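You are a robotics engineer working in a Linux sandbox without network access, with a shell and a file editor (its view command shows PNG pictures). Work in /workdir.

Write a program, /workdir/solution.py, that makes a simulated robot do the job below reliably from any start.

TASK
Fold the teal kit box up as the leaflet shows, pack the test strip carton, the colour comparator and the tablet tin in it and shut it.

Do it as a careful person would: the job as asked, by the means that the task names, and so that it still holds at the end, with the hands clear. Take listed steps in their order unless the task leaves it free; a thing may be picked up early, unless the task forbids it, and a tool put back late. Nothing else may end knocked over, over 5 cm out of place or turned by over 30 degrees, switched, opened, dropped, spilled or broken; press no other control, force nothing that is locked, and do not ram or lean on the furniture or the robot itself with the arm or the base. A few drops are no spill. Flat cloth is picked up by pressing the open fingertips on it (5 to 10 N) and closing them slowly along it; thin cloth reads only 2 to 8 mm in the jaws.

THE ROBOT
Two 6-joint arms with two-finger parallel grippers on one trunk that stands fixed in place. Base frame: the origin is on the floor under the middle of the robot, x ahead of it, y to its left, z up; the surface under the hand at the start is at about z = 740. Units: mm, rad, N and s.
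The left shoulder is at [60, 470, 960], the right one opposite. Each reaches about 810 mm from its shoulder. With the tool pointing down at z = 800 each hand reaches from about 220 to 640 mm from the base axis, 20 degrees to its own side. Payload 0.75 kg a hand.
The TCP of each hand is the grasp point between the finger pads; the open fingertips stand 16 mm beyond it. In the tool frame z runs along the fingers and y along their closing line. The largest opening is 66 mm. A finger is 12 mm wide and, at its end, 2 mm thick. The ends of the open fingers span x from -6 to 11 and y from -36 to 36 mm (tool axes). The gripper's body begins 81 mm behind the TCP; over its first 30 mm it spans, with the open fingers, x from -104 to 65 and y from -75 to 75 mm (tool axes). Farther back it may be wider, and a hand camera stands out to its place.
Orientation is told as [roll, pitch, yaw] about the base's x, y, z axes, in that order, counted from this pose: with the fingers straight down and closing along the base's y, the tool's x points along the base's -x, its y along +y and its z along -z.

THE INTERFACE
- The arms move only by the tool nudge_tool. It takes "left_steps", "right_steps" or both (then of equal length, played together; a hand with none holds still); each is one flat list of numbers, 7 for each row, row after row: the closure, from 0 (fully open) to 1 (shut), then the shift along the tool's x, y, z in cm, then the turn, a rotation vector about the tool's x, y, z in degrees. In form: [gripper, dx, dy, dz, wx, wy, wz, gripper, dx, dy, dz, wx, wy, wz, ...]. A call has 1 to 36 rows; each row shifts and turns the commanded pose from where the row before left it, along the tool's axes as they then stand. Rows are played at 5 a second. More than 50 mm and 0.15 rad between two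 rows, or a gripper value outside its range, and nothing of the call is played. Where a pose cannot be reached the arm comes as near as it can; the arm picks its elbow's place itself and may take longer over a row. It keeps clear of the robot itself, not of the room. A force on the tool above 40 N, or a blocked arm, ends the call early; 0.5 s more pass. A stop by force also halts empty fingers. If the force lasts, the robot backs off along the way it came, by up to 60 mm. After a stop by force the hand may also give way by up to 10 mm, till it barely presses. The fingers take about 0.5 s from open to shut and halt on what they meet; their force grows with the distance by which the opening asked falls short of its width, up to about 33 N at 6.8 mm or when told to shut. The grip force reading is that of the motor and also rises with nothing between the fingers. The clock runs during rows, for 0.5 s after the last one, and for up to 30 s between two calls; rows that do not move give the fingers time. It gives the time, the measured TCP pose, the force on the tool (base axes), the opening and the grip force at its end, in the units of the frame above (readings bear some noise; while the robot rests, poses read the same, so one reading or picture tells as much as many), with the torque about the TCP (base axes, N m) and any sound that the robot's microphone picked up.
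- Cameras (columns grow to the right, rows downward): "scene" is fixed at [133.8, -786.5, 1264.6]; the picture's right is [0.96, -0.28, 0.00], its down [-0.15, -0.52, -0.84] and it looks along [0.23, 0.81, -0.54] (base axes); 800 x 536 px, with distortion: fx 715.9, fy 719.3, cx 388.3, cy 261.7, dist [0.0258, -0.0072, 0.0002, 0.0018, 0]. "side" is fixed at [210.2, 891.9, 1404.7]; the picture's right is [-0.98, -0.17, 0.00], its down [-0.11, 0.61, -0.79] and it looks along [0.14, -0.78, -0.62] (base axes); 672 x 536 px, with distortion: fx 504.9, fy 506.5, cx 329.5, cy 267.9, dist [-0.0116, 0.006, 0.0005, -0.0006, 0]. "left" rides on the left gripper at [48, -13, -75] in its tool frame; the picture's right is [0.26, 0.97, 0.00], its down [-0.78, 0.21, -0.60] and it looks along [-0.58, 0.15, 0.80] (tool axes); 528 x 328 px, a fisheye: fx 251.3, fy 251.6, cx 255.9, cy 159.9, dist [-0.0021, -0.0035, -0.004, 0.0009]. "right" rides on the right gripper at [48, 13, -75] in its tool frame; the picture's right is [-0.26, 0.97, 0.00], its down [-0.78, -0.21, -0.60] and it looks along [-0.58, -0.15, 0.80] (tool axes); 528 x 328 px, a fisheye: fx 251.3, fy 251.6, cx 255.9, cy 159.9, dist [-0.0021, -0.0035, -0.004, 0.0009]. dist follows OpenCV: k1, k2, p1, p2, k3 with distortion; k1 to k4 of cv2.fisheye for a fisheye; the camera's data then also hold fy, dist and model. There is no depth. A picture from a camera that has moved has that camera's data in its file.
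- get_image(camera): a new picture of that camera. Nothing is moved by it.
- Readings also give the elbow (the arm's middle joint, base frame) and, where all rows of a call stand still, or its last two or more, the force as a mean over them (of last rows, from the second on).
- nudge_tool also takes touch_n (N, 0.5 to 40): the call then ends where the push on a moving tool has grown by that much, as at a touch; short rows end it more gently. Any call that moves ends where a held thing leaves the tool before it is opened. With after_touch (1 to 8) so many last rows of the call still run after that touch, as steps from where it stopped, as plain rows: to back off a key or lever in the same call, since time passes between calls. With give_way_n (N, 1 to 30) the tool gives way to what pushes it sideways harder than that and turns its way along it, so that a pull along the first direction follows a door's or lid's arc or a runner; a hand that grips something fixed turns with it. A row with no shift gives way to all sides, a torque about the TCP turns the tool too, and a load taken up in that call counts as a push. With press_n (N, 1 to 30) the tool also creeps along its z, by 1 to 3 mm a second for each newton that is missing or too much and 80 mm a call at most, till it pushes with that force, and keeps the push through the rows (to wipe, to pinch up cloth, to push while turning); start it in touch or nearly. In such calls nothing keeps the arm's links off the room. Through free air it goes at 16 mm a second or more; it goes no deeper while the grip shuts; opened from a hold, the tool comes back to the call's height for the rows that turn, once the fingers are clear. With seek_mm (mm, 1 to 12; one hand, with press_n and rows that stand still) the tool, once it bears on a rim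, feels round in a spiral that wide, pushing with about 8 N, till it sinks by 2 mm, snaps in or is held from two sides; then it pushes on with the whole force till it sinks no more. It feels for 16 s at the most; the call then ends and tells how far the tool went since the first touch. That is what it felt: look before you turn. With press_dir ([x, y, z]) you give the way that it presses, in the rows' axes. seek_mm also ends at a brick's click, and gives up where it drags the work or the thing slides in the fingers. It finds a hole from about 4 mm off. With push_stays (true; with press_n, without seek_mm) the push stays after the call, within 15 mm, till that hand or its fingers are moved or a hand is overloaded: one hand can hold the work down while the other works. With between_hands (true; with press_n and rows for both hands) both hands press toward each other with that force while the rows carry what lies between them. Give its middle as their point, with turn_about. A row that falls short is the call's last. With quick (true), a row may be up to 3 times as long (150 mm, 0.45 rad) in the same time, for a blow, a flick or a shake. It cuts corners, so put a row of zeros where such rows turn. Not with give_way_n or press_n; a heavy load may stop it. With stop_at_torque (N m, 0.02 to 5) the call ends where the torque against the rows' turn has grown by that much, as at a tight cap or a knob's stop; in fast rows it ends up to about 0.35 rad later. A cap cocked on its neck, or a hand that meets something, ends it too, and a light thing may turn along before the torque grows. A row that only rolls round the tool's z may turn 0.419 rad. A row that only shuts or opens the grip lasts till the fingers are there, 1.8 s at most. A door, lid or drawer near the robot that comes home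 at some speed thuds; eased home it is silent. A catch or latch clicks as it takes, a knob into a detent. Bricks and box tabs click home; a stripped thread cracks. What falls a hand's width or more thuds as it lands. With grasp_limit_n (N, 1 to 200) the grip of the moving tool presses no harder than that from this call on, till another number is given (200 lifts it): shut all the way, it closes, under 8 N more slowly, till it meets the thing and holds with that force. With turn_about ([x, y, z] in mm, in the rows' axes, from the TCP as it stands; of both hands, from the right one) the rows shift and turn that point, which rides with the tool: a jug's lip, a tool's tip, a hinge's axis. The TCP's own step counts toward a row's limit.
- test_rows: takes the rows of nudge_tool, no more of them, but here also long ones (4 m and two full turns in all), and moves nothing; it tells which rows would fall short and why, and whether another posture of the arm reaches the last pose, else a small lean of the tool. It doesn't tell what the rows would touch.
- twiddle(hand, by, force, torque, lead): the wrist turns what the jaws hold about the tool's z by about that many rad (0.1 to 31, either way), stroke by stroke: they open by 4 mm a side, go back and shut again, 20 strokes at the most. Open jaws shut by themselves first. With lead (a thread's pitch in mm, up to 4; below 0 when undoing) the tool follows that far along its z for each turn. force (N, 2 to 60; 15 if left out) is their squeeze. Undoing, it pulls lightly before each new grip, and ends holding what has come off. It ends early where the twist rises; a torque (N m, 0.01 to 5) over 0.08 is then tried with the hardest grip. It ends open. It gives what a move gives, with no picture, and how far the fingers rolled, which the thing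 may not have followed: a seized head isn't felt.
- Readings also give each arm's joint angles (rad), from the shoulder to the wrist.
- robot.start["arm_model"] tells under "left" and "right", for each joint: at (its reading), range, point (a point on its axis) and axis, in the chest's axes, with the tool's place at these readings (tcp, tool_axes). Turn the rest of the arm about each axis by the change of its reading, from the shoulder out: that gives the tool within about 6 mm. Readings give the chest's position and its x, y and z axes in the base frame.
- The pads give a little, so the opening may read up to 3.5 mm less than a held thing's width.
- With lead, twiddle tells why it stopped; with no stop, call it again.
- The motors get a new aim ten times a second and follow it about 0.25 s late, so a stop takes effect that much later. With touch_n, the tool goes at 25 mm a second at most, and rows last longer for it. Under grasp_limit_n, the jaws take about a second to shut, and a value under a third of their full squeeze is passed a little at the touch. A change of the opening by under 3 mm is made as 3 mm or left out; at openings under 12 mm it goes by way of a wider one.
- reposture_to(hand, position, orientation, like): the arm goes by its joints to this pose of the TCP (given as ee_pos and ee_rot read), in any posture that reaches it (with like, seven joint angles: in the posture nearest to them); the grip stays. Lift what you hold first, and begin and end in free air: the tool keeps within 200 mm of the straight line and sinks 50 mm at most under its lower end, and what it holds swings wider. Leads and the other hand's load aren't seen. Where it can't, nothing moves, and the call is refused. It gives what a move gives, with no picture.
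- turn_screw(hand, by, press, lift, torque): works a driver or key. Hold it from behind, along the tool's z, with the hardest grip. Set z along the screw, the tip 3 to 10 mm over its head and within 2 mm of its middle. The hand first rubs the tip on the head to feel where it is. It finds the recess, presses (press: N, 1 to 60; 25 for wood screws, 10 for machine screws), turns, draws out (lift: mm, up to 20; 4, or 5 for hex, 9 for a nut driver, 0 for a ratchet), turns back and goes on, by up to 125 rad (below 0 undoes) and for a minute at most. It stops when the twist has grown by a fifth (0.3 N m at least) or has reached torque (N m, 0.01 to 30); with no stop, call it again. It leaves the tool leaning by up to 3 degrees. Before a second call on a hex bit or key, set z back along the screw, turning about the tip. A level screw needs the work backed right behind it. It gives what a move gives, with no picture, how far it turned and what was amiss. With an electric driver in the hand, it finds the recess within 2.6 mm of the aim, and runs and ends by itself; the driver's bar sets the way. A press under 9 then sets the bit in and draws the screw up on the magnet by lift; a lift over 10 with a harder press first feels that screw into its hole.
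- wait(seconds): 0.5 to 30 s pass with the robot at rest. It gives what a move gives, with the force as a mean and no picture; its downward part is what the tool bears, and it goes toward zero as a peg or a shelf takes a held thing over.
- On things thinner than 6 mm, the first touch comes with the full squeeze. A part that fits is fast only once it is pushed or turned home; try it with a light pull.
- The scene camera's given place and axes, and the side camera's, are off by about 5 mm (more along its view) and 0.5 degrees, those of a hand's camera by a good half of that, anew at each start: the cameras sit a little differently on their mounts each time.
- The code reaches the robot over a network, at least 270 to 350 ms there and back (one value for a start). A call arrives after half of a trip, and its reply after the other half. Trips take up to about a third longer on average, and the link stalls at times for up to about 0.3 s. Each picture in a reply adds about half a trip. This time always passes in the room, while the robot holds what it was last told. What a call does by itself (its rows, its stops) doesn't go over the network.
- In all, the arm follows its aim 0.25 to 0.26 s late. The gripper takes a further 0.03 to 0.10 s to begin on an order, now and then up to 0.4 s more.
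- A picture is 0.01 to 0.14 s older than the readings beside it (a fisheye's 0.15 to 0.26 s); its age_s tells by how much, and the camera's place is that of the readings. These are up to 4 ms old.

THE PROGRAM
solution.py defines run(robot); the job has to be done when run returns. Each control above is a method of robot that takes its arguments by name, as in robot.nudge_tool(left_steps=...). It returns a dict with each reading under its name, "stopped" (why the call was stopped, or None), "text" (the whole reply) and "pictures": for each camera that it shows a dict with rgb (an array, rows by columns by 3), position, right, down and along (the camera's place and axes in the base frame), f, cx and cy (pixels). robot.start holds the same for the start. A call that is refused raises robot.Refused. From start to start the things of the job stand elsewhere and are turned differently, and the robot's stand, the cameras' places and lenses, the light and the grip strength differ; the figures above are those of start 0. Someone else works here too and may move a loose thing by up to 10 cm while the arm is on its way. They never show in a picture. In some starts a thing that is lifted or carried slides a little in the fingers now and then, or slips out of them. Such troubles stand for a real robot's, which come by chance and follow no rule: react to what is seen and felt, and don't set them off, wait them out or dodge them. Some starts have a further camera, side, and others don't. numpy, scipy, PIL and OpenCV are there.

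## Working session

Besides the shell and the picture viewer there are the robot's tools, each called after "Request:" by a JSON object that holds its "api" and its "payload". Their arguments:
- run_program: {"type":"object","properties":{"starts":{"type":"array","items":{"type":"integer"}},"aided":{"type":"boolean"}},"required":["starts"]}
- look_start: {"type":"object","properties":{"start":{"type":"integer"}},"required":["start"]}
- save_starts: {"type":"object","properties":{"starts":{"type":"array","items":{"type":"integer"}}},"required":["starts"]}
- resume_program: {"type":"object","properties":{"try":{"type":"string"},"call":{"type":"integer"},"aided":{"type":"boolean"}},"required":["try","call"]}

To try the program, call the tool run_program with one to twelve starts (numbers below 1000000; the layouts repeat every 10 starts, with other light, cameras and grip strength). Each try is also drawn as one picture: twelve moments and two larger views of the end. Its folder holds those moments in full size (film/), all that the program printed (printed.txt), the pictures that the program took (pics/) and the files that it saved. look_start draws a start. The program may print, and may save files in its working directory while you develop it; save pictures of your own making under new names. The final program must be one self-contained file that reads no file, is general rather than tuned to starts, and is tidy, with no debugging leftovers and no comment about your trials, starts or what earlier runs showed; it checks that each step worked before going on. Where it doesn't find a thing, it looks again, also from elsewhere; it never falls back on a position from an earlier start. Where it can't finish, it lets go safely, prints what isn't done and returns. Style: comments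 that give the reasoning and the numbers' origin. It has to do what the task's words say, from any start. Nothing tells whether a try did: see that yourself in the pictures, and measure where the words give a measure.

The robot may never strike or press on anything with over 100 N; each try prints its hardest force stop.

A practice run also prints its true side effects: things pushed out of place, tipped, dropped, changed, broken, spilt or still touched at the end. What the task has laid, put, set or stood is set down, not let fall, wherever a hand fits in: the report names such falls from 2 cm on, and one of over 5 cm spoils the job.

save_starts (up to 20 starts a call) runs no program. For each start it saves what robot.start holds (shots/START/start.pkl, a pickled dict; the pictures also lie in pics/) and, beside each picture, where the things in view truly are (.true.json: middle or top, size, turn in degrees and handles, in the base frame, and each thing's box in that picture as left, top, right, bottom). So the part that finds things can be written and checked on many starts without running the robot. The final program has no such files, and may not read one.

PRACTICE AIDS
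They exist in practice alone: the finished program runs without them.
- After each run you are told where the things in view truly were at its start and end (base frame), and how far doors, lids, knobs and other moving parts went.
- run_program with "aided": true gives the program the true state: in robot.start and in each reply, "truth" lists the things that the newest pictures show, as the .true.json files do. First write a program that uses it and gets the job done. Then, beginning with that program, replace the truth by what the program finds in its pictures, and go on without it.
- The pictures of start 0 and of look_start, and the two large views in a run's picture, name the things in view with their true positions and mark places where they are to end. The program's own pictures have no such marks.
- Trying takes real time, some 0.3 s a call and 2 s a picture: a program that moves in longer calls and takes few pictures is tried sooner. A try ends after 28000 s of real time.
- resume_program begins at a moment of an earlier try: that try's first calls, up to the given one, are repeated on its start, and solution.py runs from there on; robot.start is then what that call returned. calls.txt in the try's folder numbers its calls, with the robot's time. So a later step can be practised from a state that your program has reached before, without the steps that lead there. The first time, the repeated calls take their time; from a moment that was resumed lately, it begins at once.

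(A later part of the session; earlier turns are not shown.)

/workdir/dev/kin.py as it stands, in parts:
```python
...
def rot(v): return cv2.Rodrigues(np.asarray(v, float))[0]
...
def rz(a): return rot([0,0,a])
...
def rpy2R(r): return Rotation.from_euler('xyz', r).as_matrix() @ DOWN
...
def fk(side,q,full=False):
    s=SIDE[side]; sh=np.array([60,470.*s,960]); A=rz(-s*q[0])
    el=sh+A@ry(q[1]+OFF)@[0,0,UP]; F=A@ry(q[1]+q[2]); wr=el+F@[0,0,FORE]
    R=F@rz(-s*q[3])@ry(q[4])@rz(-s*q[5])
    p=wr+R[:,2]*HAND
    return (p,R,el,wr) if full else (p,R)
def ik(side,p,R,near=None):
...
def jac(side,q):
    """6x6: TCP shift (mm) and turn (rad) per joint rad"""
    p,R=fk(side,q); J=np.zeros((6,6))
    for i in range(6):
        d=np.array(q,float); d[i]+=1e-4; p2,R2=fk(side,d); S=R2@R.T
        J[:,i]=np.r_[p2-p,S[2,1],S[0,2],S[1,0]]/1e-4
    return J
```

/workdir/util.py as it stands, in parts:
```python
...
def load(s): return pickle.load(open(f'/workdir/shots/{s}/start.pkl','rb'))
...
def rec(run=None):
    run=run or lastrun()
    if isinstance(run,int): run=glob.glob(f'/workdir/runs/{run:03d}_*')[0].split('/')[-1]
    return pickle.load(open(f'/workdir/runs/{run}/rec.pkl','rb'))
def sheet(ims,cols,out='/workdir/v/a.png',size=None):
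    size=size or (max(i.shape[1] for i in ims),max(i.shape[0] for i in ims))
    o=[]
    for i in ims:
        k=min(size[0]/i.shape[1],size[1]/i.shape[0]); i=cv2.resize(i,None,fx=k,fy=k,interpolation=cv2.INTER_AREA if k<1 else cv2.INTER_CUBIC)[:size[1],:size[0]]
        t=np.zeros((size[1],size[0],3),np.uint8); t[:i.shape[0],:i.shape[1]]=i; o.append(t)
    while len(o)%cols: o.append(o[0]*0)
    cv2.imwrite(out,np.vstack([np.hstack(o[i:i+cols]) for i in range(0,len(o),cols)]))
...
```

Request:
{"api": "run_program", "payload": {"starts": [0]}}

```text
start 0: the program crashed; ended at 2 s after 1 calls; force stops 0; side effects: none; picture: runs/005_start0/film.png
truly, at the start (base frame, mm): teal kit box middle [334.0, 2.0, 741.0], turned -17.0 degrees; test strip carton middle [312.0, -346.0, 750.0], turned 74.0 degrees; teal kit box inside top [334.0, 4.0, 743.0], turned -17.0 degrees; colour comparator middle [425.0, 517.0, 751.0], turned 155.0 degrees; tablet tin middle [423.0, -353.0, 750.0], turned -89.0 degrees; teal kit box lid middle [395.0, 204.0, 741.0], turned to 0.0 degrees (shut 90.0, open 0.0); teal kit box back wall middle [365.0, 106.0, 741.0], turned to -0.0 degrees (shut 90.0, open 0.0); teal kit box left lid wing middle [284.0, 242.0, 741.0], turned to 0.0 degrees (shut 90.0, open 0.0); teal kit box right lid wing middle [509.0, 173.0, 741.0], turned to 0.0 degrees (shut 90.0, open 0.0); teal kit box lid flap middle [424.0, 298.0, 741.0], turned to 0.0 degrees (shut 90.0, open 0.0); teal kit box left back ear middle [243.0, 143.0, 741.0], turned to 0.0 degrees (shut 90.0, open 0.0); teal kit box right back ear middle [487.0, 68.0, 741.0], turned to 0.0 degrees (shut 90.0, open 0.0); teal kit box wall top middle [293.0, -130.0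, 741.0], turned to -0.0 degrees (shut 90.0, open 0.0); teal kit box inner wall middle [284.0, -158.0, 741.0], turned to -0.0 degrees (shut 90.0, open 0.0); teal kit box front wall middle [302.0, -101.0, 741.0], turned to -0.0 degrees (shut 90.0, open 0.0); teal kit box left side middle [211.0, 40.0, 741.0], turned to 0.0 degrees (shut 90.0, open 0.0)
truly, at the end (base frame, mm): teal kit box middle [334.0, 2.0, 741.0], turned -17.0 degrees; test strip carton middle [312.0, -346.0, 750.0], turned 74.0 degrees; teal kit box inside top [334.0, 4.0, 743.0], turned -17.0 degrees; colour comparator middle [425.0, 517.0, 751.0], turned 155.0 degrees; tablet tin middle [423.0, -353.0, 750.0], turned -89.0 degrees; teal kit box lid flap middle [424.0, 298.0, 741.0], turned to 0.0 degrees (shut 90.0, open 0.0); teal kit box right lid wing middle [509.0, 173.0, 741.0], turned to 0.0 degrees (shut 90.0, open 0.0); teal kit box lid middle [395.0, 204.0, 741.0], turned to 0.0 degrees (shut 90.0, open 0.0); teal kit box left lid wing middle [284.0, 242.0, 741.0], turned to 0.0 degrees (shut 90.0, open 0.0); teal kit box back wall middle [365.0, 106.0, 741.0], turned to -0.0 degrees (shut 90.0, open 0.0); teal kit box right back ear middle [487.0, 68.0, 741.0], turned to 0.0 degrees (shut 90.0, open 0.0); teal kit box wall top middle [293.0, -130.0, 741.0], turned to -0.0 degrees (shut 90.0, open 0.0); teal kit box inner wall middle [284.0, -158.0, 741.0], turned to -0.0 degrees (shut 90.0, open 0.0); teal kit box front wall middle [302.0, -101.0, 741.0], turned to -0.0 degrees (shut 90.0, open 0.0); teal kit box right front ear middle [424.0, -138.0, 741.0], turned to -0.0 degrees (shut 90.0, open 0.0); teal kit box left back ear middle [243.0, 143.0, 741.0], turned to 0.0 degrees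 (shut 90.0, open 0.0)
truly, parts that move: teal kit box lid turns from 90 (shut) to 0 (open) degrees: 0 at the start, 0 to 0 on the way, 0 at the end; teal kit box back wall turns from 90 (shut) to 0 (open) degrees: -0 at the start, -0 to -0 on the way, -0 at the end; teal kit box left lid wing turns from 90 (shut) to 0 (open) degrees: 0 at the start, 0 to 0 on the way, 0 at the end; teal kit box right lid wing turns from 90 (shut) to 0 (open) degrees: 0 at the start, 0 to 0 on the way, 0 at the end; teal kit box lid flap turns from 90 (shut) to 0 (open) degrees: 0 at the start, 0 to 0 on the way, 0 at the end; teal kit box left back ear turns from 90 (shut) to 0 (open) degrees: 0 at the start, 0 to 0 on the way, 0 at the end; teal kit box right back ear turns from 90 (shut) to 0 (open) degrees: 0 at the start, 0 to 0 on the way, 0 at the end; teal kit box wall top turns from 90 (shut) to 0 (open) degrees: -0 at the start, -0 to -0 on the way, -0 at the end
Traceback (most recent call last):
  File "solution.py", line 8, in run
    b.move(left=[(p+[0,0,40],R,1)])
    ~~~~~~^^^^^^^^^^^^^^^^^^^^^^^^^
  File "/workdir/dev/bot0.py", line 61, in move
    log(s.n,tag,*[f"{h[0]}: p={s.pose(h)[0]} e={s.pose(h)[0]-s.cmd[h][0]} F={np.array(s.r[h+'_contact_force'])} w={s.r[h+'_grip_width']}" for h in paths],s.angles())
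                                                                                                                                                          ~~~~~~~~^^
  File "/workdir/dev/bot0.py", line 26, in angles
    t=s.T['teal kit box']
      ~~~^^^^^^^^^^^^^^^^
KeyError: 'teal kit box'
```

Request:
{"api": "run_program", "payload": {"starts": [0], "aided": true}}

```text
start 0: the program ran to its end; ended at 126 s after 73 calls; force stops 0; side effects: none; picture: runs/006_start0/film.png
truly, at the start (base frame, mm): teal kit box middle [334.0, 2.0, 741.0], turned -17.0 degrees; test strip carton middle [312.0, -346.0, 750.0], turned 74.0 degrees; teal kit box inside top [334.0, 4.0, 743.0], turned -17.0 degrees; colour comparator middle [425.0, 517.0, 751.0], turned 155.0 degrees; tablet tin middle [423.0, -353.0, 750.0], turned -89.0 degrees; teal kit box lid middle [395.0, 204.0, 741.0], turned to 0.0 degrees (shut 90.0, open 0.0); teal kit box back wall middle [365.0, 106.0, 741.0], turned to -0.0 degrees (shut 90.0, open 0.0); teal kit box left lid wing middle [284.0, 242.0, 741.0], turned to 0.0 degrees (shut 90.0, open 0.0); teal kit box right lid wing middle [509.0, 173.0, 741.0], turned to 0.0 degrees (shut 90.0, open 0.0); teal kit box lid flap middle [424.0, 298.0, 741.0], turned to 0.0 degrees (shut 90.0, open 0.0); teal kit box left back ear middle [243.0, 143.0, 741.0], turned to 0.0 degrees (shut 90.0, open 0.0); teal kit box right back ear middle [487.0, 68.0, 741.0], turned to 0.0 degrees (shut 90.0, open 0.0); teal kit box wall top middle [293.0, -130.0, 741.0], turned to -0.0 degrees (shut 90.0, open 0.0); teal kit box inner wall middle [284.0, -158.0, 741.0], turned to -0.0 degrees (shut 90.0, open 0.0); teal kit box front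 wall middle [302.0, -101.0, 741.0], turned to -0.0 degrees (shut 90.0, open 0.0); teal kit box left side middle [211.0, 40.0, 741.0], turned to 0.0 degrees (shut 90.0, open 0.0)
truly, at the end (base frame, mm): teal kit box middle [334.0, 2.0, 741.0], turned -17.0 degrees; test strip carton middle [312.0, -346.0, 750.0], turned 74.0 degrees; teal kit box inside top [334.0, 4.0, 743.0], turned -17.0 degrees; colour comparator middle [425.0, 517.0, 751.0], turned 155.0 degrees; tablet tin middle [423.0, -353.0, 750.0], turned -89.0 degrees; teal kit box lid flap middle [424.0, 298.0, 741.0], turned to 0.0 degrees (shut 90.0, open 0.0); teal kit box right lid wing middle [509.0, 173.0, 741.0], turned to 0.0 degrees (shut 90.0, open 0.0); teal kit box lid middle [395.0, 204.0, 741.0], turned to 0.0 degrees (shut 90.0, open 0.0); teal kit box left lid wing middle [284.0, 242.0, 741.0], turned to 0.0 degrees (shut 90.0, open 0.0); teal kit box right back ear middle [487.0, 68.0, 741.0], turned to 0.0 degrees (shut 90.0, open 0.0); teal kit box back wall middle [365.0, 106.0, 741.0], turned to -0.0 degrees (shut 90.0, open 0.0); teal kit box wall top middle [293.0, -130.0, 741.0], turned to -0.0 degrees (shut 90.0, open 0.0); teal kit box inner wall middle [284.0, -158.0, 741.0], turned to -0.0 degrees (shut 90.0, open 0.0); teal kit box front wall middle [302.0, -101.0, 741.0], turned to -0.0 degrees (shut 90.0, open 0.0); teal kit box right front ear middle [424.0, -138.0, 741.0], turned to -0.0 degrees (shut 90.0, open 0.0); teal kit box left front ear middle [180.0, -63.0, 741.0], turned to -0.0 degrees (shut 90.0, open 0.0)
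truly, parts that move: teal kit box lid turns from 90 (shut) to 0 (open) degrees: 0 at the start, 0 to 0 on the way, 0 at the end; teal kit box back wall turns from 90 (shut) to 0 (open) degrees: -0 at the start, -0 to -0 on the way, -0 at the end; teal kit box left lid wing turns from 90 (shut) to 0 (open) degrees: 0 at the start, 0 to 0 on the way, 0 at the end; teal kit box right lid wing turns from 90 (shut) to 0 (open) degrees: 0 at the start, 0 to 0 on the way, 0 at the end; teal kit box lid flap turns from 90 (shut) to 0 (open) degrees: 0 at the start, 0 to 0 on the way, 0 at the end; teal kit box left back ear turns from 90 (shut) to 0 (open) degrees: 0 at the start, 0 to 0 on the way, 0 at the end; teal kit box right back ear turns from 90 (shut) to 0 (open) degrees: 0 at the start, 0 to 0 on the way, 0 at the end; teal kit box wall top turns from 90 (shut) to 0 (open) degrees: -0 at the start, -0 to -0 on the way, -0 at the end
```

```bash
cd /workdir; grep -v "^[0-9]" runs/$(ls runs | tail -1)/log.txt; python3 -c "
from util import *
from kin import *
np.set_printoptions(precision=1,suppress=True,linewidth=200)
h='left';ql=None
for e in rec()[1:]:
    r=e['r'];q=np.delete(r[h+'_joint angles'],2); q=ik(h,r[h+'_ee_pos'],rpy2R(r[h+'_ee_rot']),q)[0]; qc=ik(h,*e['cmd'][h][:2],q)[0]
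    p,R=fk(h,q); F=np.array(r[h+'_contact_force'])
    J=jac(h,q); tau=J.T@np.r_[F/1000,np.cross(R[:,2]*.016,F)]
    if ql is not None and (e['n']<28 or 36<e['n']<56):print(e['n'],''.join('+' if d>.002 else '-' if d<-.002 else '0' for d in q-ql),np.round((qc-q)*1000).astype(int),tau,F,np.array(r[h+'_moment'])*10,p+R[:,2]*16)
    ql=q
"
```

```text
2 0+00-0 [ -1   8   1 -15   0   3] [ 0.7 -0.9  0.1  0.3  0.4 -0. ] [-2.2 -1.   2.8] [-0.2  1.   0.7] [501.1 336.5 745.8]
3 0+00-0 [ -3   9   3 -13   2   2] [-0.3 -2.  -1.2 -0.1 -0.1  0. ] [0.8 0.5 4. ] [-0.1  0.6  0.7] [499.3 336.7 740.2]
4 000000 [ -3  15   7 -13   2   2] [ 0.3 -3.7 -1.5  0.1  0.2 -0. ] [-1.  -0.3  8.4] [-0.3 -0.6  0.2] [499.3 336.8 740.1]
5 000000 [ -3  21  10 -13   2   2] [-0.4 -4.5 -1.6 -0.1  0.4  0. ] [-1.6  1.3 10.7] [-0.4 -0.4 -0.1] [499.3 336.8 740.1]
6 000000 [ -2  26  14 -13   2   2] [-0.2 -5.9 -2.6 -0.1  0.2  0. ] [-0.8  0.8 13.3] [-0.2  0.6  0.1] [499.4 336.8 740.1]
7 000000 [ -2  32  17 -13   2   2] [ 0.1 -8.2 -4.3  0.1 -0.2 -0. ] [ 0.9 -0.5 17.3] [0.3 1.5 0. ] [499.4 336.8 740. ]
8 000000 [ -2  38  21 -13   2   2] [-0.3 -9.9 -5.5 -0.1 -0.5 -0. ] [ 2.3 -0.1 20.4] [0.5 1.  0.2] [499.5 336.8 740. ]
9 0000+0 [ -1  27  17 -11  -3   4] [ 0.2 -8.3 -4.6  0.1 -0.4 -0. ] [ 1.6 -0.9 17.2] [ 0.2  1.  -0.3] [499.5 336.9 740. ]
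10 000-0- [-22  43  35 -30  23   7] [  1.9 -10.6  -8.    0.7  -2.   -0. ] [ 7.6 -6.6 18.7] [-1.6 -2.2  1.7] [499.3 337.1 740. ]
11 00+0-0 [-18  28  11 -27 -13   8] [ 1.4 -8.3 -2.6  0.5  1.  -0. ] [-5.2 -1.5 20.2] [-0.7  2.5  1.1] [499.6 337.  739.9]
12 000-+0 [-17  37  32 -21  30   6] [ 1.5 -7.9 -6.3  0.6 -1.7 -0. ] [ 6.8 -5.5 13.3] [-2.  -3.8 -0.3] [499.2 337.1 740. ]
13 00000+ [-4 39 34 -7 32  4] [ 0.  -9.4 -8.   0.  -2.4 -0. ] [10.8 -3.3 15. ] [-0.6 -3.  -1. ] [499.2 337.  740.1]
14 000000 [-24  30  19 -28  -5   4] [ 2.1 -7.7 -2.7  0.8  0.7 -0. ] [-4.6 -3.4 18.5] [-1.7 -0.9  1.1] [499.4 337.  739.9]
15 000000 [-10  46  32 -12   7   4] [  0.8 -11.5  -6.5   0.3  -0.6  -0. ] [ 2.3 -2.5 23.7] [-0.2 -1.  -0.6] [499.4 337.  739.9]
16 00+0-0 [-26  39  13 -28 -26   3] [  2.  -11.4  -4.2   0.7   1.   -0. ] [-5.6 -2.9 27.1] [0.8 5.1 2.3] [499.5 337.1 739.7]
17 0000+0 [-20  53  43 -20  44   3] [  1.3 -11.6  -9.4   0.5  -2.6  -0. ] [10.7 -6.2 19.5] [-2.7 -5.3 -0.1] [498.5 337.5 739.9]
18 -0-++0 [12 44 36  6 13  2] [ -1.3 -10.4  -6.6  -0.4  -1.   -0. ] [ 5.6  1.3 20.4] [ 1.4 -2.  -2.1] [497.9 337.5 740. ]
19 00++-- [  3  28  12  -9 -13   6] [-0.4 -8.4 -3.6 -0.1  0.4  0. ] [-1.4  1.4 19.3] [-0.1  2.6 -0.7] [498.1 337.6 739.8]
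20 +0+--0 [-32  46  19 -34  -1   4] [  2.6 -12.5  -6.7   0.9  -0.4  -0. ] [ 0.3 -6.1 26.4] [-1.   1.6  0.7] [498.3 337.9 739.6]
21 -00++- [26 52 30 13 16  7] [ -2.5 -10.9  -5.8  -0.8  -0.3   0. ] [ 3.   4.9 23.2] [ 1.1 -4.1 -2.1] [498.  337.5 740. ]
22 000+00 [17 48 31  0 26  8] [ -1.9 -11.2  -7.5  -0.6  -1.4  -0. ] [ 7.5  2.1 21.4] [ 0.6 -3.9 -1.3] [498.  337.6 740. ]
23 +00--+ [-27  37  11 -30 -20   3] [ 1.5 -8.8 -0.9  0.5  2.4  0. ] [-11.5   0.   24.5] [-2.2 -0.5  1.7] [498.3 337.8 739.6]
24 0-+--+ [10 36 14 -2  1  5] [-0.8 -9.2 -4.2 -0.3  0.2  0. ] [-0.4  1.9 20.5] [ 1.2 -0.4  0.5] [498.1 337.7 739.8]
25 -+-+++ [-32  45  16 -22  -7  19] [ 1.6 -9.4 -2.   0.6  1.8  0. ] [-9.1 -1.  24.7] [-0.6 -1.1 -2.7] [498.2 337.7 739.7]
26 --++-- [ 34  44  10   5 -29   2] [ -2.8 -12.9  -4.1  -0.9   1.5   0. ] [-5.2  7.9 31.6] [5.  6.4 0.4] [498.3 337.1 739.8]
27 -00++- [ 14  37   4  -1 -16  13] [-1.1 -9.3 -1.7 -0.3  2.   0. ] [-8.2  4.9 24.7] [ 1.9  1.2 -2.6] [498.2 337.2 739.9]
37 +0--0- [-20  43  16 -25  -3   3] [ 1.8 -9.  -2.1  0.6  1.6  0. ] [-8.1 -1.8 23.3] [-2.  -0.9  1.3] [496.  339.9 739.8]
38 -0++-+ [ -3  27   0  -8 -30  16] [-0.2 -8.  -0.3 -0.   2.6  0. ] [-11.1   3.7  23.3] [ 1.9  4.  -2.1] [496.2 339.8 739.8]
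39 +-+--+ [ -1  37  13 -15 -14  15] [  0.4 -10.6  -4.    0.2   0.8   0. ] [-3.7  0.3 25.1] [ 0.3  2.7 -1.3] [496.2 339.7 739.7]
40 -0++-- [ 28  36   0  10 -24  -7] [ -2.5 -10.5  -2.4  -0.8   1.9   0. ] [-6.8  7.8 27.3] [3.6 5.5 0.8] [496.5 339.6 739.8]
41 0+--++ [27 34 15 -3  1 18] [-2.1 -8.5 -3.  -0.7  0.8  0. ] [-2.1  5.5 20.3] [-0.1  0.  -0.8] [496.1 339.4 740. ]
42 0+-0+- [-14  43  16 -18   8   1] [ 1.1 -9.9 -5.   0.5 -0.1 -0. ] [ 0.1 -2.5 21.4] [ 0.1 -0.2  0.5] [496.3 339.7 739.9]
43 +---++ [  1 -15 -11 -11   5  10] [ 0.   1.  -0.4  0.  -0.7 -0. ] [ 3. -1. -3.] [ 0.3  0.3 -0.3] [494.9 340.1 830. ]
44 --+--- [ -3 -16  -2 -17   7   0] [ 0.2 -0.2 -2.9  0.1 -2.1  0. ] [ 9.4 -2.9 -2.3] [-0.4  0.8  1.3] [505.4 357.2 836.1]
45 ++-+++ [  1  12 -20  -7   9  12] [0.2 0.8 2.7 0.  1.7 0. ] [-7.5  2.1  0.4] [ 0.3 -0.3 -0.7] [497.  317.6 830.5]
46 ----0+ [ -4 -18  -9 -17   5   6] [ 0.2  1.8  0.7  0.1 -0.2  0. ] [ 1.1 -0.8 -4.1] [-0.7 -0.3  0.7] [516. 365. 843.]
47 +++++0 [-1  8  2 -3  8  6] [-0.  -1.1 -0.8  0.  -0.1 -0. ] [ 0.6 -0.1  2.2] [ 0.7 -0.6 -0.2] [476.2 320.4 829.6]
48 0+--+0 [ -1   6 -13 -12   6   8] [ 0.   0.9  2.7 -0.1  1.6  0. ] [-7.1  2.5  0.2] [-0.5  0.1 -0.1] [480.7 320.6 832.9]
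49 +++--+ [  3   9   0 -13   2  13] [-0.3 -1.1 -0.7 -0.1 -0.   0. ] [0.4 0.5 2.4] [-0.7  1.  -0.1] [491.4 320.4 825.4]
50 -0++-- [ -3 -11  -6 -11   1   2] [ 0.3  0.8  0.   0.1 -0.3 -0. ] [ 1.2 -1.1 -2.2] [0.9 0.2 0.1] [502.  342.2 823.3]
51 +---++ [  3 -14 -17 -12  13   7] [-0.4  2.   1.2 -0.2 -0.  -0. ] [ 0.3  0.9 -4.4] [-0.6 -0.5 -0.7] [497.  328.2 849.8]
52 0+0--- [  2   7  -8 -10   2   1] [ 0.1 -0.   2.   0.   1.5  0. ] [-6.6  2.   1.9] [0.3 0.2 0.7] [495.7 328.8 834.9]
53 --++-+ [ -6 -18   4  -2   2   6] [-0.3  0.  -2.7 -0.1 -2.  -0. ] [ 9.  -2.5 -2.7] [ 0.7 -0.1 -1.1] [490.8 322.1 831.1]
54 --++-+ [ -4 -13  -3  -6   9  13] [ 0.   0.2 -2.6  0.1 -2.  -0. ] [ 8.8 -2.9 -2.9] [ 0.8  0.5 -1. ] [493.8 332.1 833.9]
55 0+0--- [ -3   8 -11 -16   2   4] [ 0.2  0.6  2.6  0.2  1.7 -0. ] [-7.6  1.4  1. ] [-0.5  0.8  1. ] [501.3 356.5 825.5]
```

```bash
cd /workdir/dev; cat > vis.py <<'E'
from kin import *
def _mirror(p): return [(-x,y) for x,y in p]
def _flip(p): return [(x,-y) for x,y in p]
def _sym(p): return p+_mirror(p)[::-1]
_SIDE=[(101.5,-78.3),(154.5,-78.3),(154.5,78.3),(101.5,78.3)]
_EAR=[(104,78.3),(153,78.3),(153,120),(143,137),(104,137)]
_WING=[(96.7,139.5),(109,146),(124.5,160),(141.5,190),(141.5,266),(96.7,283.7)]
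# name: parent, point on hinge, axis, outline
PANELS={
 'base':(None,None,None,_sym([(101.5,-81.5),(101.5,81.5)])),
 'RS':('base',(101.5,0),(0,-1),_SIDE),'LS':('base',(-101.5,0),(0,1),_mirror(_SIDE)),
 'RBE':('RS',(0,78.3),(1,0),_EAR),'LBE':('LS',(0,78.3),(1,0),_mirror(_EAR)),
 'RFE':('RS',(0,-78.3),(-1,0),_flip(_EAR)),'LFE':('LS',(0,-78.3),(-1,0),_flip(_mirror(_EAR))),
 'FW':('base',(0,-81.5),(-1,0),_sym([(101.5,-81.5),(101.5,-134.5)])),
 'WT':('FW',(0,-134.5),(-1,0),_sym([(98,-134.5),(98,-141.4)])),
 'IW':('WT',(0,-141.4),(-1,0),_sym([(98,-141.4),(96,-192.5),(72,-192.5),(70,-195.5),(40,-195.5),(38,-192.5)])),
 'BW':('base',(0,81.5),(1,0),_sym([(101.5,81.5),(101.5,134.5)])),
 'LID':('BW',(0,134.5),(1,0),_sym([(96.7,134.5),(96.7,287.7)])),
 'RW':('LID',(96.7,0),(0,-1),_WING),'LW':('LID',(-96.7,0),(0,1),_mirror(_WING)),
 'FL':('LID',(0,287.7),(1,0),_sym([(91.5,287.7),(80,332.7)]))}
HALF=1.5
def frames(ang):
    """flat coords (z=0 mid-plane) -> box frame (z=0 table)"""
    F={}
    for n,(par,pt,ax,_) in PANELS.items():
        if par is None: F[n]=(np.eye(3),np.array([0,0,HALF])); continue
        R=rot(np.array([*ax,0.])*np.radians(ang.get(n,0.))); c=np.array([*pt,0.]); Rp,tp=F[par]
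        F[n]=(Rp@R,Rp@(c-R@c)+tp)
    return F
def project(c,P):
    d=np.asarray(P,float)-c['position']
    x=d@c['right'];y=d@c['down'];z=d@c['along']; k=c['dist']
    if c['model']=='fisheye':
        r=np.hypot(x,y)+1e-9; th=np.minimum(np.arctan2(r,z),1.6); t2=th*th
        td=th*(1+t2*(k[0]+t2*(k[1]+t2*(k[2]+t2*k[3])))); u,v=x/r*td,y/r*td
    else:
        z=np.maximum(z,1); a,b=x/z,y/z;r2=np.minimum(a*a+b*b,2);g=1+r2*(k[0]+r2*(k[1]+r2*k[4]))
        u=a*g+2*k[2]*a*b+k[3]*(r2+2*a*a); v=b*g+k[2]*(r2+2*b*b)+2*k[3]*a*b
    return np.stack([c['f']*u+c['cx'],c['fy']*v+c['cy']],-1)
def moved(c,t,w,about=None):
    R=rot(w); about=c['position'] if about is None else about
    return dict(c,position=about+R@(c['position']-about)+t,right=R@c['right'],down=R@c['down'],along=R@c['along'])
def inside(poly,xy):
    p=np.asarray(poly,float); q=np.roll(p,-1,0); x,y=xy[:,:1],xy[:,1:2]
    return (((p[:,1]>y)!=(q[:,1]>y))&(x<p[:,0]+(y-p[:,1])*(q[:,0]-p[:,0])/(q[:,1]-p[:,1]+1e-12))).sum(1)%2==1
def _samples(gap=5.):
    out={}
    for n,(_,_,_,poly) in PANELS.items():
        p=np.array(poly,float); S=[]
        sg=np.sign(np.sum(p[:,0]*np.roll(p[:,1],-1)-p[:,1]*np.roll(p[:,0],-1)))
        for a,b in zip(p,np.roll(p,-1,0)):
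            L=np.linalg.norm(b-a); t=(b-a)/L; nr=sg*np.array([t[1],-t[0]])
            if L>8: S+=[np.r_[a+t*u,t,nr] for u in np.linspace(3,L-3,max(2,int(L/gap)))]
        out[n]=np.array(S)
    return out
SAMPLES=_samples()
def draw(c,box,ang,k=1):
    im=cv2.resize(np.ascontiguousarray(c['rgb'][:,:,::-1]),None,fx=k,fy=k,interpolation=cv2.INTER_CUBIC); F=frames(ang); o=np.array([box[0],box[1],740.]); B=rz(box[2])
    for n,(_,_,_,poly) in PANELS.items():
        R,t=F[n]; sg=np.sign((B.T@(c['position']-o)-t)@R[:,2]); p=np.array(poly,float)
        p=np.concatenate([np.linspace(a,b,12) for a,b in zip(p,np.roll(p,-1,0))])
        P=(np.c_[p,np.full(len(p),sg*HALF)]@R.T+t)@B.T+o
        cv2.polylines(im,[(((project(c,P)+.5)*k-.5)*8).clip(-1e5,1e5).astype(np.int32)],True,(255,0,255),1,cv2.LINE_AA,3)
    return im
def prep(c):
    if 'teal' not in c:
        f=c['rgb'].astype(np.float32); f=cv2.GaussianBlur(f,(0,0),.6)
        c['teal']=(f[...,1]+f[...,2])/2-f[...,0]; c['lum']=f.mean(2)
        dark=((f.max(2)<75)&(c['teal']<12)).astype(np.uint8)
        c['dark']=cv2.dilate(cv2.morphologyEx(dark,cv2.MORPH_OPEN,np.ones((6,6),np.uint8)),np.ones((5,5),np.uint8))
    return c
def hits(F,eye,P,skip):
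    """nearest panel along each ray eye->P, as a fraction of the way"""
    best=np.full(len(P),np.inf)
    for n,(R,t) in F.items():
        e=R.T@(eye-t); d=(P-eye)@R; s=(np.sign(e[2])*HALF-e[2])/(d[:,2]+1e-12)
        ok=(s>0)&(skip!=n)
        ok[ok]=inside(PANELS[n][3],e[:2]+s[ok,None]*d[ok,:2])
        best[ok]=np.minimum(best[ok],s[ok])
    return best
def outline(c,box,ang,px=4.):
    """silhouette samples: panel name, flat point, pixel, outward pixel normal"""
    F=frames(ang); o=np.array([box[0],box[1],740.]); B=rz(box[2]); eye=B.T@(c['position']-o)
    N=[];X=[];P=[];T=[];O=[]
    for n,S in SAMPLES.items():
        R,t=F[n]; x=np.c_[S[:,:2],np.full(len(S),np.sign((eye-t)@R[:,2])*HALF)]
        N+=[n]*len(S); X.append(x); P.append(x@R.T+t); T.append(S[:,2:4]@R[:,:2].T); O.append(S[:,4:6]@R[:,:2].T)
    N=np.array(N);X,P,T,O=map(np.concatenate,(X,P,T,O))
    ray=P-eye; dist=np.linalg.norm(ray,axis=1)[:,None]; ray/=dist
    out=np.cross(T,ray); ln=np.linalg.norm(out,axis=1); out/=ln[:,None]+1e-9; face=np.sum(out*O,1); out*=np.sign(face)[:,None]
    uv=project(c,P@B.T+o); H,W=c['rgb'].shape[:2]
    ok=(uv[:,0]>3)&(uv[:,0]<W-4)&(uv[:,1]>3)&(uv[:,1]<H-4)&(ln>.2)&(np.abs(face)>.12)
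    N,X,P,T,uv,out,dist=(a[ok] for a in (N,X,P,T,uv,out,dist))
    ok=np.isinf(hits(F,eye,P+out*dist*px/c['f'],N))&np.isinf(hits(F,eye,P+out*dist*1.5/c['f'],N))&(hits(F,eye,P,N)>.99)
    N,X,P,T,uv,out=(a[ok] for a in (N,X,P,T,uv,out))
    t=project(c,(P+T)@B.T+o)-uv; nr=np.c_[t[:,1],-t[:,0]]; nr/=np.linalg.norm(nr,axis=1)[:,None]+1e-9
    nr*=np.sign(np.sum(nr*(project(c,(P+out)@B.T+o)-uv),1))[:,None]
    return N,X,uv,nr
def search(c,uv,nr,L):
    s=np.arange(-L-4,L+4.1,.5); g=(uv[:,None]+nr[:,None]*s[:,None]).astype(np.float32)
    get=lambda im,b: cv2.remap(im,g[...,0],g[...,1],cv2.INTER_LINEAR,borderValue=b).astype(np.float32)
    t=get(c['teal'],0); dark=get(c['dark'],1); lum=get(c['lum'],0)
    a=t[:,:-16]; b=t[:,16:]; grad=t[:,6:-10]-t[:,10:-6]
    good=(t[:,2:-14]/(lum[:,2:-14]+15)>.3)&(t[:,14:-2]/(lum[:,14:-2]+15)<.22)&(dark[:,8:-8]==0)&(dark[:,16:]==0)&(dark[:,:-16]==0)
    sc=np.where(good,grad/(np.maximum(a,t[:,2:-14])+10),0); pk=np.zeros_like(good); pk[:,1:-1]=(grad[:,1:-1]>=grad[:,:-2])&(grad[:,1:-1]>grad[:,2:])&(sc[:,1:-1]>.25)
    ss=s[8:-8]; i=np.argmax(np.where(pk,sc*np.exp(-.5*(ss/(.8*L))**2),0),1); r=np.arange(len(i)); ok=pk[r,i]; i=np.clip(i,1,len(ss)-2)
    y0,y1,y2=grad[r,i-1],grad[r,i],grad[r,i+1]
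    return ss[i]+.25*(y0-y2)/np.minimum(y0-2*y1+y2,-1e-6),ok
def place(N,X,box,ang):
    F=frames(ang); P=np.zeros_like(X)
    for n in set(N): m=N==n; P[m]=X[m]@F[n][0].T+F[n][1]
    return P@rz(box[2]).T+[box[0],box[1],740.]
def fit(cams,box,ang,free=(),sbox=(30,30,.1),scam=None,sang=20.,Ls=(20,12,8,5,4,3)):
    """returns cams, box, ang, info"""
    cams=[prep(c) for c in cams]; nc=len(cams); scam=scam or [(1e-3,1e-6)]*nc; free=list(free)
    sig=np.r_[sbox,np.full(len(free),sang),np.concatenate([[a]*3+[b]*3 for a,b in scam])]; x=np.zeros(len(sig)); k0=3+len(free)
    def un(x):
        v=x*sig; a=dict(ang); a.update({n:ang.get(n,0)+v[3+i] for i,n in enumerate(free)})
        return [moved(c,v[k0+6*i:k0+6*i+3],v[k0+6*i+3:k0+6*i+6],c.get('about')) for i,c in enumerate(cams)],np.array(box)+v[:3],a
    for L in Ls:
        cs,b,a=un(x); M=[]; tot=0
        for c in cs:
            N,X,uv,nr=outline(c,b,a); tot+=len(N)
            if len(N)==0: M.append((N,X,uv,nr)); continue
            d,ok=search(c,uv,nr,L); M.append((N[ok],X[ok],(uv+nr*d[:,None])[ok],nr[ok]))
        def res(x):
            cs,b,a=un(x); return np.concatenate([np.sum((project(c,place(N,X,b,a))-uv)*nr,1) for c,(N,X,uv,nr) in zip(cs,M)])
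        r=res(x); J=np.stack([(res(x+1e-3*e)-r)/1e-3 for e in np.eye(len(x))],1); dx=np.zeros(len(x))
        for k in (1,.5,.3,.2,.2):
            w=1/(1+((r+J@dx)/max(.7,k*L))**2)/2.5**2
            H=J.T@(J*w[:,None])+np.eye(len(x)); dx=-np.linalg.solve(H,J.T@(w*r)+x)
        x=x+dx; r=r+J@dx
    sd=np.sqrt(np.diag(np.linalg.inv(H)))*sig
    return (*un(x),dict(n=int((abs(r)<1.5).sum()),tot=tot,rms=float(np.sqrt(np.mean(np.minimum(r*r,4)))) if len(r) else 0,sd=sd,x=x*sig,M=M,r=r))
E
cd ..; cat > cal.py <<'E'
from util import *
from vis import *
import time
np.set_printoptions(precision=1,suppress=True,linewidth=200)
R=rec(3); ims=[]; out=[]
box=(346,-6,np.radians(5))
for e in R[1:]:
  for h,c in (e['pics'] or {}).items():
    if h=='scene': continue
    c['about']=np.array(e['r'][h+'_ee_pos']); t=time.time()
    (c2,),b,a,i=fit([c],box,{},sbox=(1e-3,1e-3,1e-6),scam=[(10,.06)],Ls=(30,25,20,12,8,5,4,3))
    Rt=rpy2R(e['r'][h+'_ee_rot']); x=i['x'][3:]
    print(e['n'],h,i['n'],i['tot'],round(i['rms'],2),x[:3],np.degrees(x[3:]),'tool',Rt.T@x[:3],np.degrees(Rt.T@x[3:]),'sd',i['sd'][3:6],np.degrees(np.delete(e['r'][h+'_joint angles'],2)).round(),round(time.time()-t,1))
    ims.append(draw(c2,b,a)); out.append((h,c2,e,i))
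sheet(ims[:3]+ims[14:20],3); pickle.dump(out,open('v/cal3.pkl','wb'))
E
python3 cal.py
```

```text
3 right 74 100 0.32 [ 0.5 -4.2  3.6] [-0.8  0.4 -1.8] tool [-3.5 -1.8 -3.9] [ 1.4 -0.7  1.2] sd [4.  5.4 2.5] [ 58.  30. 106. -43.  21. 122.] 0.1
6 right 113 216 0.41 [ 6.6 -8.9  2.6] [-0.4 -0.6 -2.7] tool [  1.7 -10.6  -3.5] [2.2 0.2 1.7] sd [3.  1.2 1.9] [ 50.  21. 121. -77.   1.  70.] 0.1
8 right 54 54 0.3 [-4.5 -0.6  4.8] [-0.4  1.1 -0.2] tool [ 2.3 -1.2 -6.1] [1.  0.4 0.3] sd [4.  3.1 3.2] [41. 36. 85. -6. 35. 88.] 0.0
10 right 52 112 0.18 [-0.1 -0.9  2.6] [-1.1  2.1 -0.9] tool [-0.3  0.4 -2.7] [ 2.2 -0.2  1.2] sd [4.9 3.4 2.4] [ 52.  36.  88.   1.  33. 107.] 0.1
12 right 67 86 0.25 [-3.2  0.6  3.7] [0.9 1.9 0.6] tool [ 3.   1.7 -3.6] [-0.1  2.1  0.8] sd [7.  4.5 4.7] [ 39.  22. 108.  42.  19.  26.] 0.1
15 right 106 144 0.43 [-3.5 -2.5  2.7] [1.  1.7 0.3] tool [ 2.9 -0.  -4.1] [-1.3  1.4  0.7] sd [1.4 2.4 2.1] [ 42.  34. 100.  39.  22.  -4.] 0.1
17 right 135 164 0.36 [-3.1 -3.3  3.4] [-0.   1.9 -0.2] tool [ 2.1 -2.1 -4.9] [0.4 1.6 0.9] sd [2.3 1.4 2.3] [ 48.  14. 115.  15.  29.  46.] 0.1
19 right 80 128 0.24 [-2.7 -4.   4.7] [1.4 1.2 0.9] tool [ 2.7 -1.7 -6. ] [-0.9  1.8 -0.2] sd [3.2 4.2 3.4] [37. 36. 89. 42. 44. 26.] 0.1
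21 right 131 198 0.29 [-2.  -6.5  3.2] [-0.7  1.4 -1.1] tool [ 2.6 -4.7 -5.2] [0.5 1.5 1. ] sd [3.6 4.  3.2] [ 61.  18. 105. -21.  36.  50.] 0.1
24 right 148 184 0.32 [-0.7 -5.3  3.5] [0.8 2.1 0.7] tool [ 2.7 -0.3 -5.8] [-2.3  0.3  0.5] sd [1.6 1.4 2.2] [ 39.  40.  76.  36.  50. -44.] 0.1
26 right 65 96 0.31 [-1.4  0.2  6.1] [0.2 2.6 0.4] tool [ 3.1  2.1 -5.1] [1.1 2.1 1. ] sd [3.2 6.5 2.6] [41. 42. 78. 36. 43. 52.] 0.1
28 right 72 141 0.32 [-1.5 -1.3  3.9] [-0.9  1.1 -0.3] tool [-0.1 -0.8 -4.3] [ 0.8 -1.1  0.4] sd [3.8 2.  1.8] [ 58.  22. 107.   1.  31. 157.] 0.1
30 right 82 134 0.43 [ 0.3 -0.6  4.5] [-0.8  1.7 -0.1] tool [ 1.3  1.1 -4.2] [ 1.4 -1.2  0.6] sd [3.7 1.6 2. ] [ 54.  19. 116.   6.  21. 149.] 0.1
33 right 56 92 0.27 [0.5 4.3 5.3] [-0.6  2.5  0.1] tool [ 5.2  3.5 -2.8] [2.4 0.3 0.9] sd [5.4 2.3 2.5] [ 36.  26. 105.  31.  29.  77.] 0.1
36 left 155 265 0.61 [0.8 1.  2.3] [ 0.3 -0.2  3.7] tool [ 0.4  1.2 -2.3] [-0.3  0.1 -3.7] sd [2.2 1.2 0.8] [ 43.  12. 111.   1.  56. -12.] 0.1
39 left 54 175 0.3 [2.2 2.7 1.3] [-2.2  0.6  2.8] tool [ 1.9  3.2 -0.1] [-0.   0.  -3.6] sd [7.2 1.2 5.3] [  39.   19.  133. -121.   17.   79.] 0.1
41 left 123 173 0.43 [-0.3  4.1 -1.2] [-0.5 -0.3  3.2] tool [-0.1  4.3  0.6] [-0.2 -0.7 -3.1] sd [2.9 1.8 3.4] [ 46.  -6. 134.  -8.  36.  61.] 0.1
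43 left 80 250 0.3 [0.4 2.  1.7] [-0.7  0.5  3.7] tool [ 1.8  0.7 -1.8] [-0.   0.1 -3.8] sd [3.1 0.8 2.3] [ 35.  15. 120.  -0.  30. -56.] 0.1
45 left 127 207 0.57 [ 0.3  3.9 -1.3] [-0.4  1.1  2.9] tool [ 0.1  4.1 -0.6] [-0.  -0.2 -3.1] sd [1.8 1.8 2.3] [ 42.  -1. 139.  37.  22.   5.] 0.1
48 left 134 147 0.56 [-1.   2.5  0.1] [-0.4  1.1  3.1] tool [ 0.9  2.  -1.5] [-0.5 -0.5 -3.2] sd [3.1 2.  1.5] [ 37.   8. 120.  34.  26.   6.] 0.1
50 left 116 208 0.31 [-0.4  2.4  1.6] [ 0.1 -0.2  3.4] tool [ 0.7  2.1 -1.9] [-0.4 -0.4 -3.4] sd [4.5 2.8 1.6] [ 50.  12. 107.   0.  55.  38.] 0.1
52 left 79 164 0.49 [-1.9  0.   3.2] [-0.3  0.2  3.7] tool [-0.3 -1.5 -3.4] [-1.1 -0.  -3.6] sd [3.  1.  2.4] [ 44.  28. 104.   8.  28. -25.] 0.1
54 left 102 168 0.36 [-3.   0.5  3.7] [-0.6  0.7  3.7] tool [-0.5 -1.8 -4.4] [-1.1  0.4 -3.6] sd [3.3 1.4 2.4] [ 41.  17. 123.  21.   8. -42.] 0.1
57 left 106 107 0.55 [-4.8  4.2  2.8] [-1.6 -0.   2.3] tool [ 2.2  3.1 -5.8] [ 0.6 -0.9 -2.6] sd [4.1 3.3 2.6] [ 43.  18. 115. -10.  14.  63.] 0.1
59 left 134 270 0.62 [0.2 0.3 1.4] [-0.4 -0.2  3.7] tool [-0.   0.5 -1.4] [-0.7  0.1 -3.7] sd [1.6 1.  1. ] [ 42.  14. 129.  -8.  25. -20.] 0.1
61 left 80 252 0.8 [3.  0.7 3.1] [-0.1  0.7  3.7] tool [-0.3  3.3 -2.9] [ 0.3  0.2 -3.7] sd [2.2 1.3 1.4] [ 57.  19. 118.  -2.  36. -19.] 0.1
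63 left 125 176 0.54 [0.3 1.  3. ] [0.2 0.2 3.7] tool [ 0.1  0.7 -3.1] [-0.6  0.1 -3.6] sd [2.9 2.8 3.1] [ 45.  28.  85.   5.  57. -15.] 0.1
66 left 67 280 0.63 [0.2 2.6 1.8] [-0.4 -0.1  3.6] tool [ 2.5  0.1 -2. ] [-0.4 -0.1 -3.6] sd [3.3 1.2 1.1] [ 37.   6. 120.   2.  48. -60.] 0.1
```

View /workdir/v/a.png

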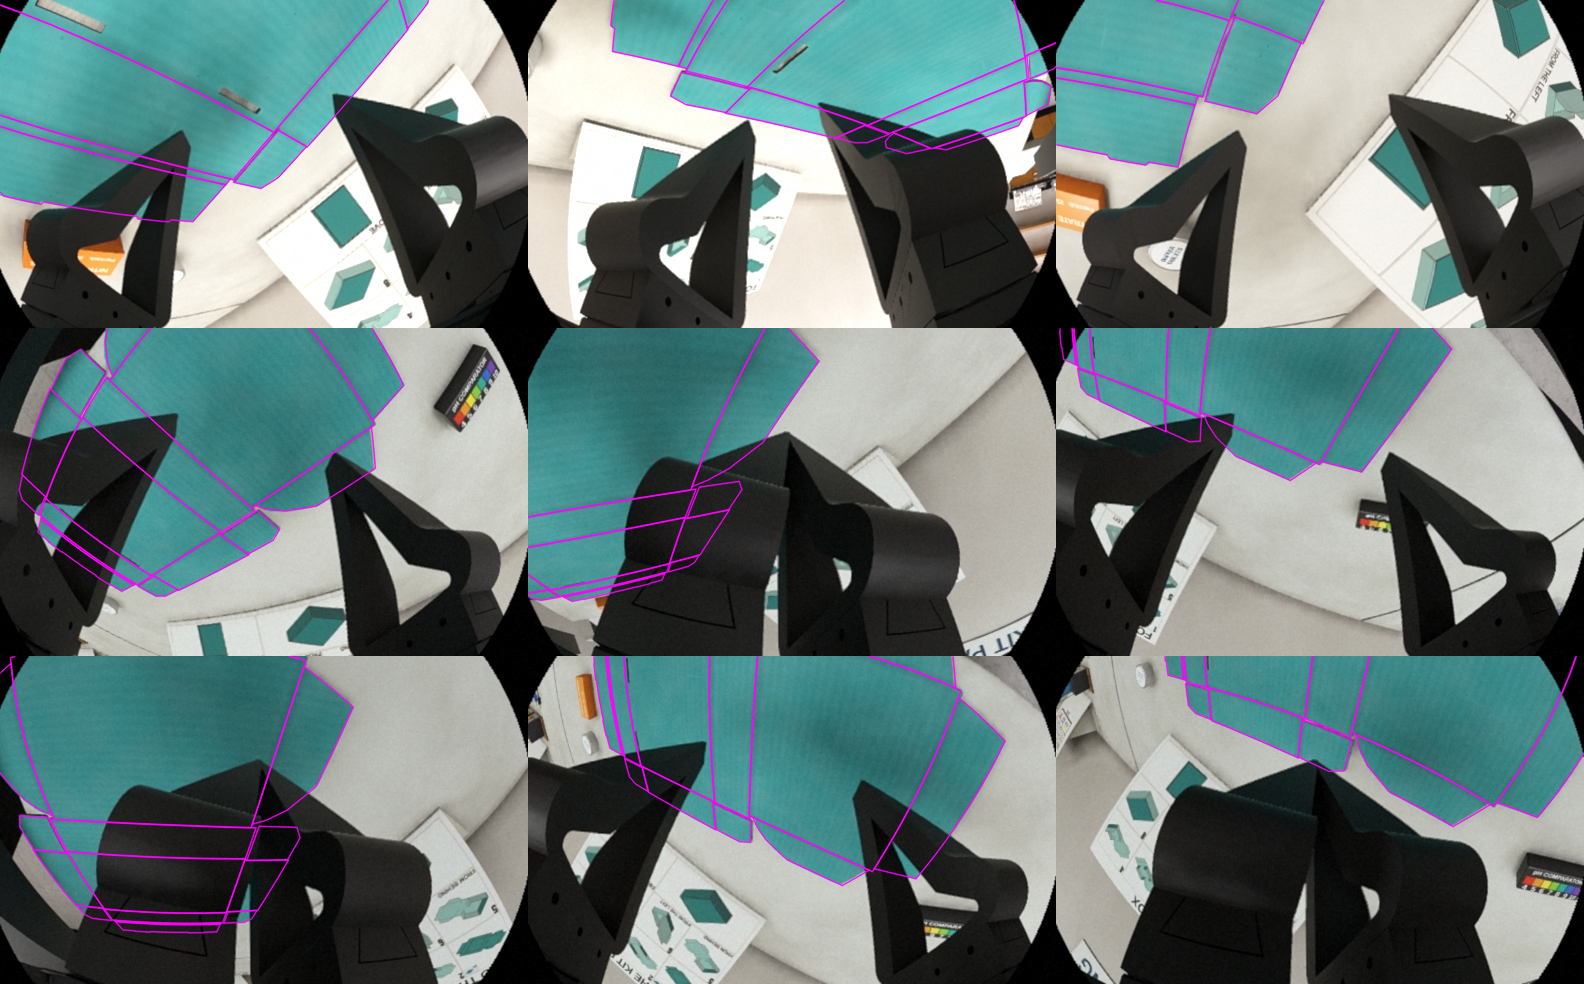

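```bash
cd /workdir; cat > cal2.py <<'E'
from util import *
from vis import *
from scipy.optimize import least_squares
np.set_printoptions(precision=2,suppress=True,linewidth=200)
D=pickle.load(open('v/cal3.pkl','rb'))
def grav(h,q):
    p,R,el,wr=fk(h,q,True); sh=np.array([60,470*SIDE[h],960]); J=[]
    pts=lambda q:(lambda p,R,el,wr:.8*(sh[2]+el[2])/2+.9*(el[2]+wr[2])/2+.9*(wr[2]+R[2,2]*90-R[2,0]*10))(*fk(h,q,True))
    return np.array([-(pts(q+1e-3*e)-pts(q))*9.81 for e in np.eye(6)])
for H in SIDE:
  d=[x for x in D if x[0]==H]
  Q=[np.delete(e['r'][H+'_joint angles'],2) for _,_,e,_ in d]
  Q=[ik(H,e['r'][H+'_ee_pos'],rpy2R(e['r'][H+'_ee_rot']),q)[0] if abs(q[4])>.1 else q for q,(_,_,e,_) in zip(Q,d)]
  G=[grav(H,q) for q in Q]
  for mode in ('off','off+flex','off+flex+tool'):
    sig=np.r_[[.04]*6,[3]*3,[.006]*3,[1,1,.01],np.array([1e-9,.004,.006,.03,.03,.03])*('flex' in mode)+1e-12,np.array([4,4,4,.03,.03,.03])*('tool' in mode)+1e-12]
    def cam(x,i):
        v=x*sig; h,c2,e,_=d[i]; c=e['pics'][h]; p0,R0=np.array(e['r'][h+'_ee_pos']),rpy2R(e['r'][h+'_ee_rot'])
        p,R=fk(h,Q[i]+v[:6]+v[15:21]*G[i]); p=p+v[21:24]; R=rot(v[24:27])@R; M=R@rot(v[9:12])@R0.T
        return dict(c,position=p+R@(R0.T@(c['position']-p0)+v[6:9]),right=M@c['right'],down=M@c['down'],along=M@c['along']),p-p0
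    def res(x,sep=False):
        v=x*sig;o=[]
        for i,(h,c2,e,info) in enumerate(d):
            N,X,uv,nr=info['M'][0]; m=abs(info['r'])<1.5
            o.append(np.sum((project(cam(x,i)[0],place(N[m],X[m],np.array([346,-6,np.radians(5)])+v[12:15],{}))-uv[m])*nr[m],1))
        return o if sep else np.r_[np.concatenate(o)/3,x]
    s=least_squares(res,np.zeros(27)); v=s.x*sig
    print(H,mode,'dq',np.degrees(v[:6]),'mount',v[6:9],np.degrees(v[9:12]),'box',v[12:15],'flex',v[15:21]*1000,v[21:24],np.degrees(v[24:]))
    print('   rms',np.array([np.sqrt(np.mean(r*r)) for r in res(s.x,True)]))
    print('   dp',np.mean([cam(s.x,i)[1] for i in range(len(d))],0),np.std([cam(s.x,i)[1] for i in range(len(d))],0))
E
python3 cal2.py
```

```text
left off dq [-0.17 -0.07  0.04 -0.07  0.17  3.33] mount [-0.75  0.24 -1.36] [-0.29 -0.07 -0.08] box [ 0.02 -0.01 -0.  ] flex [0. 0. 0. 0. 0. 0.] [0. 0. 0.] [0. 0. 0.]
   rms [0.43 1.1  0.69 0.68 0.55 0.49 0.39 0.91 0.63 0.72 0.53 0.82 0.43 0.89]
   dp [0.46 1.38 0.21] [0.26 0.18 0.15]
left off+flex dq [-0.17  0.24 -0.2  -0.09  0.18  3.33] mount [-0.62  0.24 -1.76] [-0.27 -0.08 -0.09] box [ 0.26 -0.4  -0.  ] flex [-0.   -0.45  0.46 -4.64 -0.42 -9.71] [0. 0. 0.] [0. 0. 0.]
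   rms [0.43 1.1  0.66 0.65 0.51 0.49 0.36 0.94 0.67 0.72 0.52 0.76 0.44 0.86]
   dp [ 0.99  0.87 -0.16] [0.26 0.2  0.17]
left off+flex+tool dq [-0.17  0.53 -0.42 -0.08  0.15  3.35] mount [-0.41  0.46 -1.1 ] [-0.23 -0.13 -0.09] box [ 0.06 -0.06 -0.  ] flex [ 0.   -0.7   0.54 -3.89  0.97 -8.07] [-1.01  0.89  1.09] [ 0.08  0.01 -0.03]
   rms [0.43 1.09 0.63 0.66 0.54 0.49 0.36 0.93 0.65 0.71 0.53 0.72 0.44 0.84]
   dp [0.69 1.09 0.47] [0.19 0.23 0.13]
right off dq [-0.44  0.1  -0.67  1.18  1.98  0.21] mount [ 3.12  0.1  -3.78] [0.06 0.   0.  ] box [ 0.07  0.5  -0.01] flex [0. 0. 0. 0. 0. 0.] [0. 0. 0.] [0. 0. 0.]
   rms [0.43 1.04 0.82 0.45 0.45 0.55 0.42 0.48 0.73 0.43 0.58 0.45 0.79 0.74]
   dp [ 0.42 -1.71  1.4 ] [3.09 2.2  1.33]
right off+flex dq [-0.41  0.39 -0.62  1.11  2.07  0.34] mount [ 3.03  0.04 -4.32] [0.04 0.04 0.01] box [ 0.3   0.87 -0.01] flex [  0.    -0.29  -1.25  -1.02  -1.61 -19.32] [0. 0. 0.] [0. 0. 0.]
   rms [0.5  0.89 0.8  0.52 0.36 0.51 0.42 0.48 0.63 0.42 0.55 0.49 0.82 0.68]
   dp [ 0.74 -1.08  1.04] [3.12 2.2  1.38]
right off+flex+tool dq [-0.36 -0.03 -0.38  0.94  2.14  0.01] mount [ 3.63  0.33 -4.24] [ 0.1  -0.09  0.01] box [-0.12  0.03 -0.01] flex [-0.    0.28 -1.51  3.43 -1.75 -8.88] [ 1.84 -0.48 -0.68] [ 0.35  0.44 -0.1 ]
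   rms [0.57 0.78 0.51 0.46 0.32 0.37 0.48 0.42 0.53 0.34 0.43 0.43 0.58 0.68]
   dp [ 1.73 -2.21  0.65] [3.24 2.25 1.19]
```

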